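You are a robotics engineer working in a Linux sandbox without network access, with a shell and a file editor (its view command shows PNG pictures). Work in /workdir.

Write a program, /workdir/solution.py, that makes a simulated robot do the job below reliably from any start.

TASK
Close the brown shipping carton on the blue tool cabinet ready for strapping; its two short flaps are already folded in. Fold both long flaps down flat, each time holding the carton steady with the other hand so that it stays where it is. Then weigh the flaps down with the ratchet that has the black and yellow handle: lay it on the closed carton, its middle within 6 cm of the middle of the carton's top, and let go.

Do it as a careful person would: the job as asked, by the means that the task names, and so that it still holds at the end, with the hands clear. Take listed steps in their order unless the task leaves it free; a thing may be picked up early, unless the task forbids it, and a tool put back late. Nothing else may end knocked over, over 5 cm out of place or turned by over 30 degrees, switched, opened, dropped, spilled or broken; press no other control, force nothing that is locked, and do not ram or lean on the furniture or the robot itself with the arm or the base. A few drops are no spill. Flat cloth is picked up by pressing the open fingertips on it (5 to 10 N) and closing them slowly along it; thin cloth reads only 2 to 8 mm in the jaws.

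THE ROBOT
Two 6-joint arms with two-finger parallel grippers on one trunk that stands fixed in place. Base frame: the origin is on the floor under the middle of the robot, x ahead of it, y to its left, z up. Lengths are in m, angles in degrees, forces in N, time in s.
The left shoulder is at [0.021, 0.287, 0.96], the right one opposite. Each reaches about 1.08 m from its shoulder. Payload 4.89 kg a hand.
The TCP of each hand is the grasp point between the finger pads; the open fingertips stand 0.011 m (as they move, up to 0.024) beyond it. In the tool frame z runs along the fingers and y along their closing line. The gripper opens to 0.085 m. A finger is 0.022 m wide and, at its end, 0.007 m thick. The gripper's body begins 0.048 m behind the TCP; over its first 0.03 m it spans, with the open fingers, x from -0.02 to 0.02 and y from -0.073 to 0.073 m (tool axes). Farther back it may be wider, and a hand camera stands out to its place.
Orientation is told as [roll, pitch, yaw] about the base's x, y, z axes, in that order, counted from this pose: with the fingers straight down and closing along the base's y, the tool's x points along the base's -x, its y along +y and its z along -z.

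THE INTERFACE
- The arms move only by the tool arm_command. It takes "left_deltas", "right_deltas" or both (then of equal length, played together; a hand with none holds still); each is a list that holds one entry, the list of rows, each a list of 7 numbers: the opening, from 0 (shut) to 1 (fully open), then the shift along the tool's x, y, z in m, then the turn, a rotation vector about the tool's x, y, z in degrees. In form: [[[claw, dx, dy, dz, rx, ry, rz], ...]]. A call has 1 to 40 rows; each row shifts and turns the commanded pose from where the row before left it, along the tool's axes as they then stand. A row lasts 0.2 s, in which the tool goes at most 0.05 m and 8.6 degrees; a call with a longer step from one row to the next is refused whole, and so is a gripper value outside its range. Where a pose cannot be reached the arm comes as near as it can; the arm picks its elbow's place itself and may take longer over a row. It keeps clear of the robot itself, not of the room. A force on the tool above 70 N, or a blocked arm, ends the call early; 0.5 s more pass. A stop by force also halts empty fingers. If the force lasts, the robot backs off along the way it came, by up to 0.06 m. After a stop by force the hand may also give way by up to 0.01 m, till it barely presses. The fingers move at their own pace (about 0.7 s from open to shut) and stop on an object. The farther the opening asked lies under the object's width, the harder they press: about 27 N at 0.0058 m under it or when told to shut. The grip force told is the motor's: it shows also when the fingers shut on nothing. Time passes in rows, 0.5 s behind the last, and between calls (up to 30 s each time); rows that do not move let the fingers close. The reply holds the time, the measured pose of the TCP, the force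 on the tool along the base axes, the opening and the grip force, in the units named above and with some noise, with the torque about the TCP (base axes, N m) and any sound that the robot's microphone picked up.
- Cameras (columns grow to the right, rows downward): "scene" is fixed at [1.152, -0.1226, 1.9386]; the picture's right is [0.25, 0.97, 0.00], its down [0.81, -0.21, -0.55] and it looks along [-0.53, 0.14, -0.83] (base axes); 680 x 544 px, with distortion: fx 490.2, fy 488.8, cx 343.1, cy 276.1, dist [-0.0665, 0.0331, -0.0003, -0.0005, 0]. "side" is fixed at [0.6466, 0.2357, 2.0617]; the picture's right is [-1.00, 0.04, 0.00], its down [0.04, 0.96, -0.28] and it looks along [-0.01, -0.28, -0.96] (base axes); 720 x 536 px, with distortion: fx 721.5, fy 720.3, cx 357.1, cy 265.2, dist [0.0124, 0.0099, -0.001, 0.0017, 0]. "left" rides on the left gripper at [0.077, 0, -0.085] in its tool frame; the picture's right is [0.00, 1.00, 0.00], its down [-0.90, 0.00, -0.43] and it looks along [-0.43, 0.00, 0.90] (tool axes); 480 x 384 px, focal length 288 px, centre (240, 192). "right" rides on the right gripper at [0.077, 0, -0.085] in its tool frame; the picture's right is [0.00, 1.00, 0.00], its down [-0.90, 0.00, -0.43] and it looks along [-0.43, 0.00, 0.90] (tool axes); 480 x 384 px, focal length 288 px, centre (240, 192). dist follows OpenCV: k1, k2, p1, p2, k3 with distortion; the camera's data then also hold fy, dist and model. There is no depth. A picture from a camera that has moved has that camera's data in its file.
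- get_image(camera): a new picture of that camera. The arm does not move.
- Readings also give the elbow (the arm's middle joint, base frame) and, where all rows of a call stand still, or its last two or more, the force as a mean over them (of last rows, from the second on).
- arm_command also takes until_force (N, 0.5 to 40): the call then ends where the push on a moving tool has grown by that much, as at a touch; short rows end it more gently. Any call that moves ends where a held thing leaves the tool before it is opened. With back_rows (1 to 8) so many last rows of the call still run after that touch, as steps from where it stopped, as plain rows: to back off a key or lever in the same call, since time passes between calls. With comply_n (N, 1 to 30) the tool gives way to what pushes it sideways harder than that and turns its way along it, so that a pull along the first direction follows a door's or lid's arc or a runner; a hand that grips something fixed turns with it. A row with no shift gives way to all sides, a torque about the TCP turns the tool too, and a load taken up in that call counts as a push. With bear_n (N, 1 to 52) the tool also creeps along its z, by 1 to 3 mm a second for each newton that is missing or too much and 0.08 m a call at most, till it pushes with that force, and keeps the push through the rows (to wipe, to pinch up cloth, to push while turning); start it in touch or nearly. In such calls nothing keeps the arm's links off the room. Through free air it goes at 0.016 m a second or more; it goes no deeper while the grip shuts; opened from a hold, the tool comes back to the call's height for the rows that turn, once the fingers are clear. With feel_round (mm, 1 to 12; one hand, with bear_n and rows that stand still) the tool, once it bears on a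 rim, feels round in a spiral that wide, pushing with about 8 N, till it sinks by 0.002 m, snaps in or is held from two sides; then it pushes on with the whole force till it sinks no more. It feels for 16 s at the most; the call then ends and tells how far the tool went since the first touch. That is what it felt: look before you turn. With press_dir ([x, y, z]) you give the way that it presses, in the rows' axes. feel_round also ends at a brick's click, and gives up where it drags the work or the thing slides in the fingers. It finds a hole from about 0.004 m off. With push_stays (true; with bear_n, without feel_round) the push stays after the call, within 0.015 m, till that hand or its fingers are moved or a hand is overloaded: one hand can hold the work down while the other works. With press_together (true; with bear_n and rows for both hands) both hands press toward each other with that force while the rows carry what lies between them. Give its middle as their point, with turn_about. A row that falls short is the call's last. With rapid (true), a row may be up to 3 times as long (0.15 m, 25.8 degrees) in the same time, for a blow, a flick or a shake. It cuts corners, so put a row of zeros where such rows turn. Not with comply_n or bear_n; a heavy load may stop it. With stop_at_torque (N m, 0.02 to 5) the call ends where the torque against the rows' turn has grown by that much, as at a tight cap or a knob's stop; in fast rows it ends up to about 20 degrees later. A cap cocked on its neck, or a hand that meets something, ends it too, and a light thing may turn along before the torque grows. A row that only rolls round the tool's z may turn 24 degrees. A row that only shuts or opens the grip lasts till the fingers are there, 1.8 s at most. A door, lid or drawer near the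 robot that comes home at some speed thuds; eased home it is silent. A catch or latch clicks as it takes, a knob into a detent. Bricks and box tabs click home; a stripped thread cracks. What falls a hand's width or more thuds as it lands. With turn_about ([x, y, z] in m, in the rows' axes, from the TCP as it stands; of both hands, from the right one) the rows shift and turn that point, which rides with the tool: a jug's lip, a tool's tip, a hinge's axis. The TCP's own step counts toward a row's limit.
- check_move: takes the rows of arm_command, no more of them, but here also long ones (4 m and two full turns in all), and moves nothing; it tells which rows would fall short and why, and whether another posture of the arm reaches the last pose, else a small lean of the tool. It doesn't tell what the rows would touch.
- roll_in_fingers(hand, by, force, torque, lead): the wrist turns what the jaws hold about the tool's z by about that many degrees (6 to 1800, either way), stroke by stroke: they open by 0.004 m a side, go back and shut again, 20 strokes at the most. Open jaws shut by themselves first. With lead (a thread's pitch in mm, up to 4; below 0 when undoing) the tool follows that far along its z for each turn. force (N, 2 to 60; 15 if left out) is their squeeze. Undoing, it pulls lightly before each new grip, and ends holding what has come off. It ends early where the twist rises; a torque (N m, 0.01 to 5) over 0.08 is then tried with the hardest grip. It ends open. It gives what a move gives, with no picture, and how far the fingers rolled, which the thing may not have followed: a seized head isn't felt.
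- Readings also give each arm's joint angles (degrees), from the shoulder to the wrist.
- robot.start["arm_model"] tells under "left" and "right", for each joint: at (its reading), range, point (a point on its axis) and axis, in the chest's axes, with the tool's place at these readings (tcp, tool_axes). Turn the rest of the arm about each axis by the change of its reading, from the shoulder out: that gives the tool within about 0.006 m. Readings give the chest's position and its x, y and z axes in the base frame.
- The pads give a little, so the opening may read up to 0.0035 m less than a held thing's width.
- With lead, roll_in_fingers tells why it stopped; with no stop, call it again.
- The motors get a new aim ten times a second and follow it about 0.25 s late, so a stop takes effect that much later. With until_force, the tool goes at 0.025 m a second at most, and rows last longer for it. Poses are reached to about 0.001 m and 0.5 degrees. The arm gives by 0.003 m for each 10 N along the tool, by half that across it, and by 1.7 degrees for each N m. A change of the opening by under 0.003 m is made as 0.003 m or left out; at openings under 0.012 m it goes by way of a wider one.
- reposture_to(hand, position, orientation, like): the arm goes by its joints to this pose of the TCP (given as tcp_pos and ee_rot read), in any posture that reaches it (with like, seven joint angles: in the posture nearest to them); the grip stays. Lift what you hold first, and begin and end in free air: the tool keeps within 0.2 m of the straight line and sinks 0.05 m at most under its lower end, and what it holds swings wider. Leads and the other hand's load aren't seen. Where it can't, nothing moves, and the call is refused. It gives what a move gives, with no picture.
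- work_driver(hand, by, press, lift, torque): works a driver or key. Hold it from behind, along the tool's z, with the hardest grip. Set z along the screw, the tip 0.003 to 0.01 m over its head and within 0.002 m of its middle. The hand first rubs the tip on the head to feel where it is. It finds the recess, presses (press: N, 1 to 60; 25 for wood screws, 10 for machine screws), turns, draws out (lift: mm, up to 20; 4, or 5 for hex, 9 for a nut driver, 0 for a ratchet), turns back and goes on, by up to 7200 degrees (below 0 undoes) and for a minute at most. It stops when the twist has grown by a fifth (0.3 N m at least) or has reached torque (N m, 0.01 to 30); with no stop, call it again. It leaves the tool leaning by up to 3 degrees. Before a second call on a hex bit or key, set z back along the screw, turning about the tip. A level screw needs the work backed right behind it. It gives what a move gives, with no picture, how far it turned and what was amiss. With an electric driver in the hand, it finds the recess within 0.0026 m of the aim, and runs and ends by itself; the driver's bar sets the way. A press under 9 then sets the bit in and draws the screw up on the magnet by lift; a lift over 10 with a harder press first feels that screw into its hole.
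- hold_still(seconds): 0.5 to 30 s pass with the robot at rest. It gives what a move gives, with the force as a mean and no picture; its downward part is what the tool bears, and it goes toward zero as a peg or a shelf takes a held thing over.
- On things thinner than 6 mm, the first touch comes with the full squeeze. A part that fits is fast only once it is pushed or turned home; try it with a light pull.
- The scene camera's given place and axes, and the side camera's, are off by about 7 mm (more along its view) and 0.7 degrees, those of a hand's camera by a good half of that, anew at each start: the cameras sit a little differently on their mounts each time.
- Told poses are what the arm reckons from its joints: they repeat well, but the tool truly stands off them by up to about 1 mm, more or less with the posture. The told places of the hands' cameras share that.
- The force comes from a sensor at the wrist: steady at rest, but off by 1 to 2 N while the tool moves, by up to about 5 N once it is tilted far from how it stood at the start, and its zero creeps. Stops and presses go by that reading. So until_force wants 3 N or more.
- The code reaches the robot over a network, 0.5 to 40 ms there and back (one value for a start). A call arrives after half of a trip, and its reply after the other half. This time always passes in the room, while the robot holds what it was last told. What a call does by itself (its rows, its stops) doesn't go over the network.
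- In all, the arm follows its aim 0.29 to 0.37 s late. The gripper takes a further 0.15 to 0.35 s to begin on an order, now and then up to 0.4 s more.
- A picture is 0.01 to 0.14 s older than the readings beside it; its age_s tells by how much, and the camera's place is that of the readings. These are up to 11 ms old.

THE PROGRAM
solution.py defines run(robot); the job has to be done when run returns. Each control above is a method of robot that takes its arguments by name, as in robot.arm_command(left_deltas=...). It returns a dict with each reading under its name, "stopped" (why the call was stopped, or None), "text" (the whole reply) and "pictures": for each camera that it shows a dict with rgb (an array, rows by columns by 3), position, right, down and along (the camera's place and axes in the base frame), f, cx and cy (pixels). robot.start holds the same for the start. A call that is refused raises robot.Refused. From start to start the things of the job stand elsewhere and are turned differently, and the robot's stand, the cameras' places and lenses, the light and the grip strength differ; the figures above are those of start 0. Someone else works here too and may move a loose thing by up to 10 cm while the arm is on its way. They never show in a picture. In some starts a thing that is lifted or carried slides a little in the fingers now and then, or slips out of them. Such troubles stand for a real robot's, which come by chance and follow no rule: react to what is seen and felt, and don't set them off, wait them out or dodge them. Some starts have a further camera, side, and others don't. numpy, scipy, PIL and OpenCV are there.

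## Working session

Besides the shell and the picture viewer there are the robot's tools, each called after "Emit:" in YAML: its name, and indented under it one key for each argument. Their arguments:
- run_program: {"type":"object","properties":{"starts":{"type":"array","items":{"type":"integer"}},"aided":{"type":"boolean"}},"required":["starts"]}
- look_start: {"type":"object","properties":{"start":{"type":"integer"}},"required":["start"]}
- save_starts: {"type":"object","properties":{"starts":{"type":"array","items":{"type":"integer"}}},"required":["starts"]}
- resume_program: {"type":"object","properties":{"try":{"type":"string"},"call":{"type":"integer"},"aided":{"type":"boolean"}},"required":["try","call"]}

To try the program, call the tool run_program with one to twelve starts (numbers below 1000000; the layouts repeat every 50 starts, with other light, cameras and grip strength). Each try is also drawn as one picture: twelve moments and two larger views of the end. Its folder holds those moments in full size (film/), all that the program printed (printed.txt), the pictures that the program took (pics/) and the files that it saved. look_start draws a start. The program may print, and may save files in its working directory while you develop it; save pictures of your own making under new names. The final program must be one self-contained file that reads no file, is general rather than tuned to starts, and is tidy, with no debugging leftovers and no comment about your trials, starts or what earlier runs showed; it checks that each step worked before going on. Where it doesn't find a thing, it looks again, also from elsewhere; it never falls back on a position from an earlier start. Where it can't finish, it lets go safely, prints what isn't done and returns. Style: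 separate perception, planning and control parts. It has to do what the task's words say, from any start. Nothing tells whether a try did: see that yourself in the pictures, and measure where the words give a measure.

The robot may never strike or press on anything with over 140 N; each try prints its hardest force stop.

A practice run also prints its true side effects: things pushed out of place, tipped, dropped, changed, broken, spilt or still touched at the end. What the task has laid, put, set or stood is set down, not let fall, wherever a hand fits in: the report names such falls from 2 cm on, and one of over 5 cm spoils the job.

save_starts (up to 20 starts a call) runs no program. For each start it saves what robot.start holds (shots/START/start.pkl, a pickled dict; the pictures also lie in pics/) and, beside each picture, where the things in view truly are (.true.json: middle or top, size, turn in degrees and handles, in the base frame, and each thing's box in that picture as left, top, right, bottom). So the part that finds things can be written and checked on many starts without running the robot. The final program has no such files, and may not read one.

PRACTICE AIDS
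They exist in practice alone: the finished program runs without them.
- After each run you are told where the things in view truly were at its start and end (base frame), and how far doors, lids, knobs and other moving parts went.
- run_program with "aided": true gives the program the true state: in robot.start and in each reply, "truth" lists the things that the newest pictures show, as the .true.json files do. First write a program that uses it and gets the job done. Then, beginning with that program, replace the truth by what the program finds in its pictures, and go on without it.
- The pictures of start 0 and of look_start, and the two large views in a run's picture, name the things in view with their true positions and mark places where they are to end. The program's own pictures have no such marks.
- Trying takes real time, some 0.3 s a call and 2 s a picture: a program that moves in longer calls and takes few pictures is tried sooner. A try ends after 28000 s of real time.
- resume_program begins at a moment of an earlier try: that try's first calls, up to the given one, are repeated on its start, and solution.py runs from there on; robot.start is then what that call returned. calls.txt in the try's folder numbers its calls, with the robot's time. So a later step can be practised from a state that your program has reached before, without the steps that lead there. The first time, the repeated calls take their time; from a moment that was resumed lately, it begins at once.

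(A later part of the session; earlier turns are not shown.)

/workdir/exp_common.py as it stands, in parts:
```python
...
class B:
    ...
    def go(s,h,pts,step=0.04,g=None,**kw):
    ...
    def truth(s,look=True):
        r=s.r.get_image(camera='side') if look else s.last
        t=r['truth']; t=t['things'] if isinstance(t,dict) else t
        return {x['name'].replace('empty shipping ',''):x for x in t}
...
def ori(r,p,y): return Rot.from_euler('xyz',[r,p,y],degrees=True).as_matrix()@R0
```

Emit:
resume_program:
  try: "runs/005_start6"
  call: 14
  aided: true

```text
start 6: the program ran to its end; ended at 81 s after 36 calls; force stops 0; side effects: ratchet was dropped, not set down; ratchet was let fall 6 cm into its place; picture: runs/006_start6/film.png
truly, at the start (base frame, m): empty shipping carton middle [0.6, 0.145, 1.051], turned 0.0 degrees; empty shipping carton front flap middle [0.6, 0.065, 1.192], turned to -35.2 degrees (shut -90.0, open 60.0); empty shipping carton back flap middle [0.6, 0.225, 1.192], turned to -35.2 degrees (shut -90.0, open 60.0); ratchet middle [0.736, -0.124, 0.976], turned -90.0 degrees; empty shipping carton left flap middle [0.494, 0.145, 1.142], turned to -90.0 degrees (shut -90.0, open 60.0); spanner middle [0.45, -0.105, 0.964], turned -90.0 degrees; aluminium block middle [0.54, 0.145, 1.016], turned -90.0 degrees; empty shipping carton right flap middle [0.706, 0.145, 1.142], turned to -90.0 degrees (shut -90.0, open 60.0)
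truly, at the end (base frame, m): empty shipping carton middle [0.6, 0.145, 1.051], turned 0.0 degrees; empty shipping carton front flap middle [0.6, 0.065, 1.192], turned to -35.2 degrees (shut -90.0, open 60.0); empty shipping carton back flap middle [0.6, 0.225, 1.192], turned to -35.2 degrees (shut -90.0, open 60.0); ratchet middle [0.644, -0.129, 0.976], turned -51.0 degrees; spanner middle [0.45, -0.105, 0.964], turned -90.0 degrees; empty shipping carton left flap middle [0.494, 0.145, 1.142], turned to -90.0 degrees (shut -90.0, open 60.0); empty shipping carton right flap middle [0.706, 0.145, 1.142], turned to -90.0 degrees (shut -90.0, open 60.0); top tool cabinet drawer middle [0.521, 0.0, 0.872], slid to 0.0 (shut 0.0, open 0.375); aluminium block middle [0.66, 0.145, 1.016], turned -90.0 degrees; aluminium block middle [0.54, 0.145, 1.016], turned -90.0 degrees; second tool cabinet drawer middle [0.521, 0.0, 0.779], slid to 0.0 (shut 0.0, open 0.375)
truly, parts that move: empty shipping carton front flap turns from -90 (shut) to 60 (open) degrees: -35.2 at the start, -35.2 to -35.2 on the way, -35.2 at the end; empty shipping carton back flap turns from -90 (shut) to 60 (open) degrees: -35.2 at the start, -35.2 to -35.2 on the way, -35.2 at the end; empty shipping carton left flap turns from -90 (shut) to 60 (open) degrees: -90 at the start, -90 to -90 on the way, -90 at the end; empty shipping carton right flap turns from -90 (shut) to 60 (open) degrees: -90 at the start, -90 to -90 on the way, -90 at the end; top tool cabinet drawer slides from 0 (shut) to 375 (open) mm: 0 at the start, 0 to 0 on the way, 0 at the end; second tool cabinet drawer slides from 0 (shut) to 375 (open) mm: 0 at the start, 0 to 0 on the way, 0 at the end; third tool cabinet drawer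 slides from 0 (shut) to 375 (open) mm: 0 at the start, 0 to 0 on the way, 0 at the end; fourth tool cabinet drawer slides from 0 (shut) to 375 (open) mm: 0 at the start, 0 to 0 on the way, 0 at the end
[0.664, -0.124, 0.976] -61.0
 right 31.9 [0.6787, -0.1506, 0.988] [0.0, 0.1, 119.0] F [0.5, 0.4, 0.1] T [-0.05, 0.07, 0.0] 0.0467 0.0 cmd [ 0.6785 -0.1502  0.987 ]
 right 34.1 [0.6785, -0.1508, 0.9878] [0.0, 0.1, 119.0] F [-0.9, -0.5, 0.1] T [-0.01, 0.12, 0.01] 0.0157 20.9 cmd [ 0.6785 -0.1502  0.987 ]
0.03 0.0157 20.8 [ 0.3 -0.2 -2.7] [0.03 0.06 0.  ] [0.664, -0.124, 1.076] 0
[0.664, -0.124, 0.976] -61.0
 right 50.4 [0.6744, -0.1426, 0.9877] [-0.1, 0.2, 119.0] F [0.5, 0.0, -0.3] T [-0.01, 0.07, 0.01] 0.0467 0.1 cmd [ 0.6737 -0.1415  0.987 ]
 right 51.9 [0.6743, -0.1426, 0.9875] [-0.1, 0.2, 119.0] F [0.4, -0.1, -0.3] T [-0.04, 0.07, 0.03] 0.0165 20.8 cmd [ 0.6737 -0.1415  0.987 ]
0.02 0.0159 21.3 [ 0.3  0.4 -2.4] [-0.04  0.04 -0.03] [0.664, -0.125, 1.078] 12
[0.664, -0.124, 0.976] -61.0
 right 68.1 [0.6837, -0.1596, 0.9876] [-0.1, 0.2, 119.0] F [0.6, 0.2, -0.2] T [-0.03, 0.09, 0.01] 0.0464 0.1 cmd [ 0.6834 -0.159   0.987 ]
 right 69.8 [0.6837, -0.1596, 0.9876] [-0.2, 0.2, 119.0] F [0.7, 0.1, 0.2] T [0.01, 0.08, 0.0] 0.0151 20.5 cmd [ 0.6834 -0.159   0.987 ]
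stopped stopped in row 5 (right hand): the held thing left the tool; the commanded pose is now the measured one
0.04 0.0 17.1 [ 0.  -0.2 -0.3] [ 0.04  0.   -0.02] [0.644, -0.129, 0.976] 0
```

```bash
cd /workdir/runs/006_start6; python3 -c "
import cv2,glob,numpy as np
f=sorted(glob.glob('pics/*right.png'))[-3:]; print(f)
im=[cv2.imread(x) for x in f]
cv2.imwrite('/workdir/v/a.png',np.hstack(im))"
```

```text
['pics/025_right.png', 'pics/027_right.png', 'pics/032_right.png']
```

View /workdir/v/a.png

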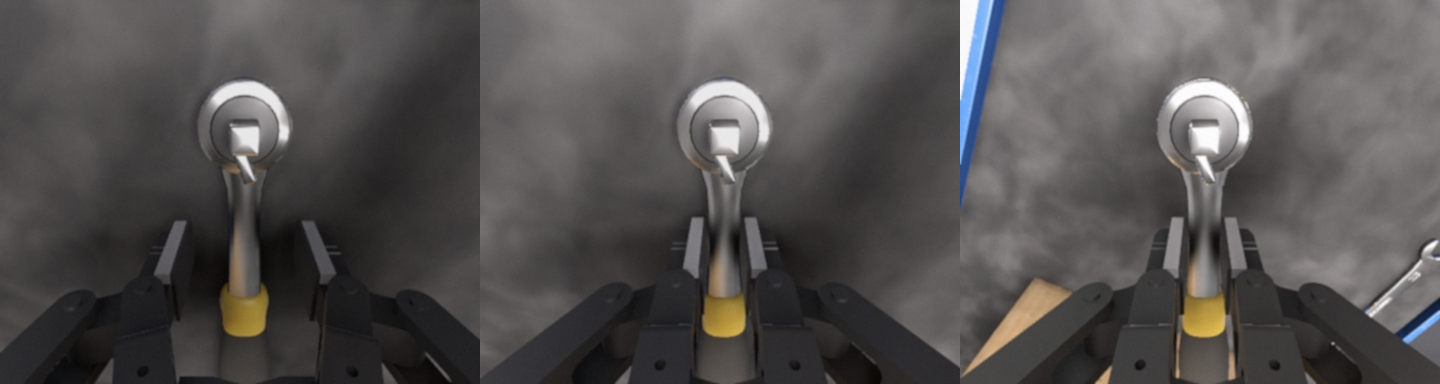

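```bash
cd /workdir; cat exp_common.py > solution.py; cat >> solution.py <<'E'
def run(robot):
    b=B(robot); up=np.array([0,0,1.]); rat=b.truth()['ratchet']
    h='right' if rat['centre'][1]<0 else 'left'; b.g[h]=0.6
    first=True
    for off,pitch in ((-0.035,0),(-0.03,0),(-0.045,0),(0.024,0),(0.028,0),(0.032,0),(0.036,0),(0.04,0),(0.03,25),(0.03,-25),(-0.035,25),(-0.035,-25)):
        for k in range(2 if first else 1):
            rat=b.truth().get('ratchet',rat)
            a=math.radians(rat['yaw']); ax=np.array([math.cos(a),math.sin(a),0])
            Rr=ori(0,pitch,(rat['yaw']+45)%180-45)
            s=math.sin(math.radians(abs(pitch))); c=math.cos(math.radians(pitch))
            G=np.array(rat['centre'])+off*ax; G[2]=0.9615+0.024*c+0.011*s
            zt=Rr[:,2]; G[:2]-=zt[:2]*(G[2]-0.970)/c
            b.go(h,[(G+0.05*up,Rr)],g=0.6)
            b.go(h,[(G,Rr)],step=0.02)
            if first and k==0: b.go(h,[(G+0.15*up,Rr)])
        first=False
        b.go(h,[(G,Rr)],g=0.); l=b.last; w=l[h+'_gripper_width']; z=l[h+'_tcp_pos'][2]-G[2]
        b.go(h,[(G+0.04*up,Rr)],step=0.01); r1=b.truth().get('ratchet',{})
        l=b.last=robot.hold_still(seconds=8); r2=b.truth().get('ratchet',{})
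        print(off,pitch,'w',w,l[h+'_gripper_width'],l[h+'_grip_force'],'dz %.4f'%z,r1.get('tilt'),r2.get('tilt'),r2.get('foot_top_z'))
        b.go(h,[(G,Rr)],step=0.01); b.go(h,[(G,Rr)],g=0.6); b.go(h,[(G+0.08*up,Rr)])
E
```

```text
(no output)
```

Emit:
run_program:
  starts: [6,11,14]
  aided: true

```text
start 6: the program ran to its end; ended at 242 s after 137 calls; force stops 0; side effects: none; picture: runs/007_start6/film.png
truly, at the start (base frame, m): empty shipping carton middle [0.6, 0.145, 1.051], turned 0.0 degrees; empty shipping carton front flap middle [0.6, 0.065, 1.192], turned to -35.2 degrees (shut -90.0, open 60.0); empty shipping carton back flap middle [0.6, 0.225, 1.192], turned to -35.2 degrees (shut -90.0, open 60.0); ratchet middle [0.736, -0.124, 0.976], turned -90.0 degrees; empty shipping carton left flap middle [0.494, 0.145, 1.142], turned to -90.0 degrees (shut -90.0, open 60.0); spanner middle [0.45, -0.105, 0.964], turned -90.0 degrees; aluminium block middle [0.54, 0.145, 1.016], turned -90.0 degrees; empty shipping carton right flap middle [0.706, 0.145, 1.142], turned to -90.0 degrees (shut -90.0, open 60.0)
truly, at the end (base frame, m): empty shipping carton middle [0.601, 0.149, 1.051], turned 1.0 degrees; empty shipping carton front flap middle [0.602, 0.085, 1.175], turned to -59.6 degrees (shut -90.0, open 60.0); empty shipping carton back flap middle [0.599, 0.229, 1.192], turned to -35.3 degrees (shut -90.0, open 60.0); ratchet middle [0.739, -0.115, 0.976], turned -90.0 degrees; empty shipping carton right flap middle [0.707, 0.152, 1.142], turned to -90.0 degrees (shut -90.0, open 60.0); aluminium block middle [0.661, 0.15, 1.016], turned -89.0 degrees; empty shipping carton left flap middle [0.495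, 0.147, 1.142], turned to -90.0 degrees (shut -90.0, open 60.0); top tool cabinet drawer middle [0.521, 0.0, 0.872], slid to 0.0 (shut 0.0, open 0.375); spanner middle [0.45, -0.105, 0.964], turned -90.0 degrees; aluminium block middle [0.541, 0.148, 1.016], turned -89.0 degrees; second tool cabinet drawer middle [0.521, 0.0, 0.779], slid to 0.0 (shut 0.0, open 0.375); third tool cabinet drawer middle [0.521, 0.0, 0.685], slid to 0.0 (shut 0.0, open 0.375)
truly, parts that move: empty shipping carton front flap turns from -90 (shut) to 60 (open) degrees: -35.2 at the start, -59.6 to -35.2 on the way, -59.6 at the end; empty shipping carton back flap turns from -90 (shut) to 60 (open) degrees: -35.2 at the start, -35.3 to -35.2 on the way, -35.3 at the end; empty shipping carton left flap turns from -90 (shut) to 60 (open) degrees: -90 at the start, -90 to -90 on the way, -90 at the end; empty shipping carton right flap turns from -90 (shut) to 60 (open) degrees: -90 at the start, -90 to -90 on the way, -90 at the end; top tool cabinet drawer slides from 0 (shut) to 375 (open) mm: 0 at the start, 0 to 0 on the way, 0 at the end; second tool cabinet drawer slides from 0 (shut) to 375 (open) mm: 0 at the start, 0 to 0 on the way, 0 at the end; third tool cabinet drawer slides from 0 (shut) to 375 (open) mm: 0 at the start, 0 to 0 on the way, 0 at the end
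stopped stopped in row 5 (right hand): the held thing left the tool; the commanded pose is now the measured one
-0.035 0 w 0.0284 0.0 17.0 dz -0.0005 0 0 [0.96, 0.992]
-0.03 0 w 0.0281 0.0275 20.7 dz -0.0004 17 17 [0.959, 1.049]
-0.045 0 w 0.0287 0.0287 20.9 dz -0.0002 15 15 [0.959, 1.044]
0.024 0 w 0.0159 0.0159 21.0 dz -0.0005 0 0 [1.0, 1.033]
stopped stopped in row 5 (right hand): the held thing left the tool; the commanded pose is now the measured one
0.028 0 w 0.0159 0.0 17.6 dz 0.0001 0 0 [0.96, 0.992]
0.032 0 w 0.0157 0.0157 20.3 dz -0.0001 0 0 [1.0, 1.033]
0.036 0 w 0.0151 0.0151 21.0 dz -0.0003 0 0 [1.0, 1.033]
0.04 0 w 0.0151 0.0151 20.4 dz 0.0003 0 0 [0.999, 1.032]
stopped stopped in row 4 (right hand): the held thing left the tool; the commanded pose is now the measured one
0.03 25 w 0.0157 0.0 16.6 dz -0.0001 0 0 [0.96, 0.992]
0.03 -25 w 0.0157 0.0157 20.7 dz 0.0002 1 1 [1.0, 1.033]
-0.035 25 w 0.0281 0.0284 21.0 dz 0.0022 16 16 [0.959, 1.045]
-0.035 -25 w 0.0284 0.0284 20.9 dz 0.0011 16 16 [0.959, 1.047]

start 11: the program ran to its end; ended at 224 s after 137 calls; force stops 0; side effects: none; picture: runs/007_start11/film.png
truly, at the start (base frame, m): empty shipping carton middle [0.605, -0.188, 1.051], turned 2.0 degrees; empty shipping carton front flap middle [0.608, -0.268, 1.192], turned to -35.2 degrees (shut -90.0, open 60.0); empty shipping carton back flap middle [0.602, -0.108, 1.192], turned to -35.2 degrees (shut -90.0, open 60.0); ratchet middle [0.569, 0.173, 0.976], turned -52.0 degrees; empty shipping carton left flap middle [0.499, -0.192, 1.142], turned to -90.0 degrees (shut -90.0, open 60.0); aluminium block middle [0.545, -0.19, 1.016], turned -88.0 degrees; empty shipping carton right flap middle [0.711, -0.183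, 1.142], turned to -90.0 degrees (shut -90.0, open 60.0)
truly, at the end (base frame, m): empty shipping carton middle [0.605, -0.188, 1.051], turned 2.0 degrees; empty shipping carton front flap middle [0.608, -0.268, 1.192], turned to -35.2 degrees (shut -90.0, open 60.0); empty shipping carton back flap middle [0.602, -0.108, 1.192], turned to -35.2 degrees (shut -90.0, open 60.0); ratchet middle [0.559, 0.171, 0.976], turned -50.0 degrees; empty shipping carton left flap middle [0.499, -0.192, 1.142], turned to -90.0 degrees (shut -90.0, open 60.0); spanner middle [0.8, 0.067, 0.964], turned 90.0 degrees; top tool cabinet drawer middle [0.729, -0.05, 0.872], slid to 0.0 (shut 0.0, open 0.375); aluminium block middle [0.545, -0.19, 1.016], turned -88.0 degrees; aluminium block middle [0.665, -0.185, 1.016], turned -88.0 degrees; empty shipping carton right flap middle [0.711, -0.183, 1.142], turned to -90.0 degrees (shut -90.0, open 60.0); second tool cabinet drawer middle [0.729, -0.05, 0.779], slid to 0.0 (shut 0.0, open 0.375); spray bottle trigger middle [0.476, 0.614, 1.105], turned to -0.0 degrees (shut 0.0, open 20.0)
truly, parts that move: empty shipping carton front flap turns from -90 (shut) to 60 (open) degrees: -35.2 at the start, -35.2 to -35.2 on the way, -35.2 at the end; empty shipping carton back flap turns from -90 (shut) to 60 (open) degrees: -35.2 at the start, -35.2 to -35.2 on the way, -35.2 at the end; empty shipping carton left flap turns from -90 (shut) to 60 (open) degrees: -90 at the start, -90 to -90 on the way, -90 at the end; empty shipping carton right flap turns from -90 (shut) to 60 (open) degrees: -90 at the start, -90 to -90 on the way, -90 at the end; top tool cabinet drawer slides from 0 (shut) to 375 (open) mm: 0 at the start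, 0 to 0 on the way, 0 at the end; second tool cabinet drawer slides from 0 (shut) to 375 (open) mm: 0 at the start, 0 to 0 on the way, 0 at the end; spray bottle trigger turns from 0 (shut) to 20 (open) degrees: -0 at the start, -0 to -0 on the way, -0 at the end; third tool cabinet drawer slides from 0 (shut) to 375 (open) mm: 0 at the start, 0 to 0 on the way, 0 at the end
-0.035 0 w 0.0281 0.0281 38.6 dz 0.0003 16 16 [0.959, 1.047]
-0.03 0 w 0.0276 0.0276 38.3 dz 0.0001 17 17 [0.959, 1.049]
-0.045 0 w 0.0289 0.0289 39.1 dz 0.0000 16 16 [0.959, 1.044]
0.024 0 w 0.0161 0.0161 38.9 dz -0.0001 1 1 [1.0, 1.033]
0.028 0 w 0.0156 0.0156 38.5 dz 0.0002 1 1 [1.0, 1.033]
0.032 0 w 0.0156 0.0156 38.8 dz 0.0008 2 2 [0.999, 1.032]
0.036 0 w 0.0151 0.0151 38.6 dz 0.0005 1 1 [0.999, 1.032]
0.04 0 w 0.0151 0.0151 38.5 dz -0.0002 1 1 [1.0, 1.033]
0.03 25 w 0.0156 0.0156 39.0 dz 0.0007 1 1 [0.999, 1.032]
0.03 -25 w 0.0156 0.0156 38.8 dz 0.0006 2 2 [0.999, 1.033]
-0.035 25 w 0.0283 0.0283 38.5 dz 0.0003 14 16 [0.961, 1.046]
-0.035 -25 w 0.0283 0.0283 38.9 dz 0.0010 17 17 [0.959, 1.048]

start 14: the program ran to its end; ended at 232 s after 137 calls; force stops 0; side effects: none; picture: runs/007_start14/film.png
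truly, at the start (base frame, m): empty shipping carton middle [0.65, -0.175, 1.051], turned 180.0 degrees; empty shipping carton front flap middle [0.65, -0.095, 1.192], turned to -35.2 degrees (shut -90.0, open 60.0); empty shipping carton back flap middle [0.65, -0.255, 1.192], turned to -35.2 degrees (shut -90.0, open 60.0); ratchet middle [0.569, 0.085, 0.976], turned 13.0 degrees; empty shipping carton right flap middle [0.544, -0.175, 1.142], turned to -90.0 degrees (shut -90.0, open 60.0)
truly, at the end (base frame, m): empty shipping carton middle [0.65, -0.175, 1.051], turned 180.0 degrees; empty shipping carton front flap middle [0.65, -0.095, 1.192], turned to -35.2 degrees (shut -90.0, open 60.0); empty shipping carton back flap middle [0.65, -0.255, 1.192], turned to -35.2 degrees (shut -90.0, open 60.0); ratchet middle [0.564, 0.095, 0.976], turned 12.0 degrees; empty shipping carton right flap middle [0.544, -0.175, 1.142], turned to -90.0 degrees (shut -90.0, open 60.0); aluminium block middle [0.59, -0.175, 1.016], turned 90.0 degrees; top tool cabinet drawer middle [0.729, 0.0, 0.872], slid to 0.0 (shut 0.0, open 0.375); spanner middle [0.8, 0.075, 0.964], turned 90.0 degrees; aluminium block middle [0.71, -0.175, 1.016], turned 90.0 degrees; empty shipping carton left flap middle [0.756, -0.175, 1.142], turned to -90.0 degrees (shut -90.0, open 60.0)
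truly, parts that move: empty shipping carton front flap turns from -90 (shut) to 60 (open) degrees: -35.2 at the start, -35.2 to -35.2 on the way, -35.2 at the end; empty shipping carton back flap turns from -90 (shut) to 60 (open) degrees: -35.2 at the start, -35.2 to -35.2 on the way, -35.2 at the end; empty shipping carton right flap turns from -90 (shut) to 60 (open) degrees: -90 at the start, -90 to -90 on the way, -90 at the end; top tool cabinet drawer slides from 0 (shut) to 375 (open) mm: 0 at the start, 0 to 0 on the way, 0 at the end; empty shipping carton left flap turns from -90 (shut) to 60 (open) degrees: -90 at the start, -90 to -90 on the way, -90 at the end
-0.035 0 w 0.0283 0.028 37.7 dz 0.0008 16 16 [0.959, 1.047]
-0.03 0 w 0.0276 0.0276 37.5 dz 0.0007 17 17 [0.959, 1.049]
-0.045 0 w 0.0287 0.0287 37.6 dz 0.0000 15 15 [0.959, 1.044]
0.024 0 w 0.0161 0.0161 37.7 dz 0.0000 0 0 [1.0, 1.033]
0.028 0 w 0.0157 0.0157 36.9 dz 0.0000 0 0 [1.0, 1.033]
0.032 0 w 0.0157 0.0157 37.6 dz 0.0006 1 1 [0.999, 1.032]
0.036 0 w 0.015 0.015 37.8 dz 0.0001 1 1 [1.0, 1.033]
0.04 0 w 0.015 0.015 37.6 dz 0.0000 1 1 [1.0, 1.033]
0.03 25 w 0.0157 0.0157 37.6 dz 0.0003 1 1 [0.999, 1.032]
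0.03 -25 w 0.0157 0.0157 37.6 dz 0.0006 0 0 [1.0, 1.033]
-0.035 25 w 0.0283 0.0283 38.1 dz 0.0008 17 17 [0.959, 1.048]
-0.035 -25 w 0.0283 0.0283 38.3 dz 0.0011 3 4 [0.99, 1.036]
```

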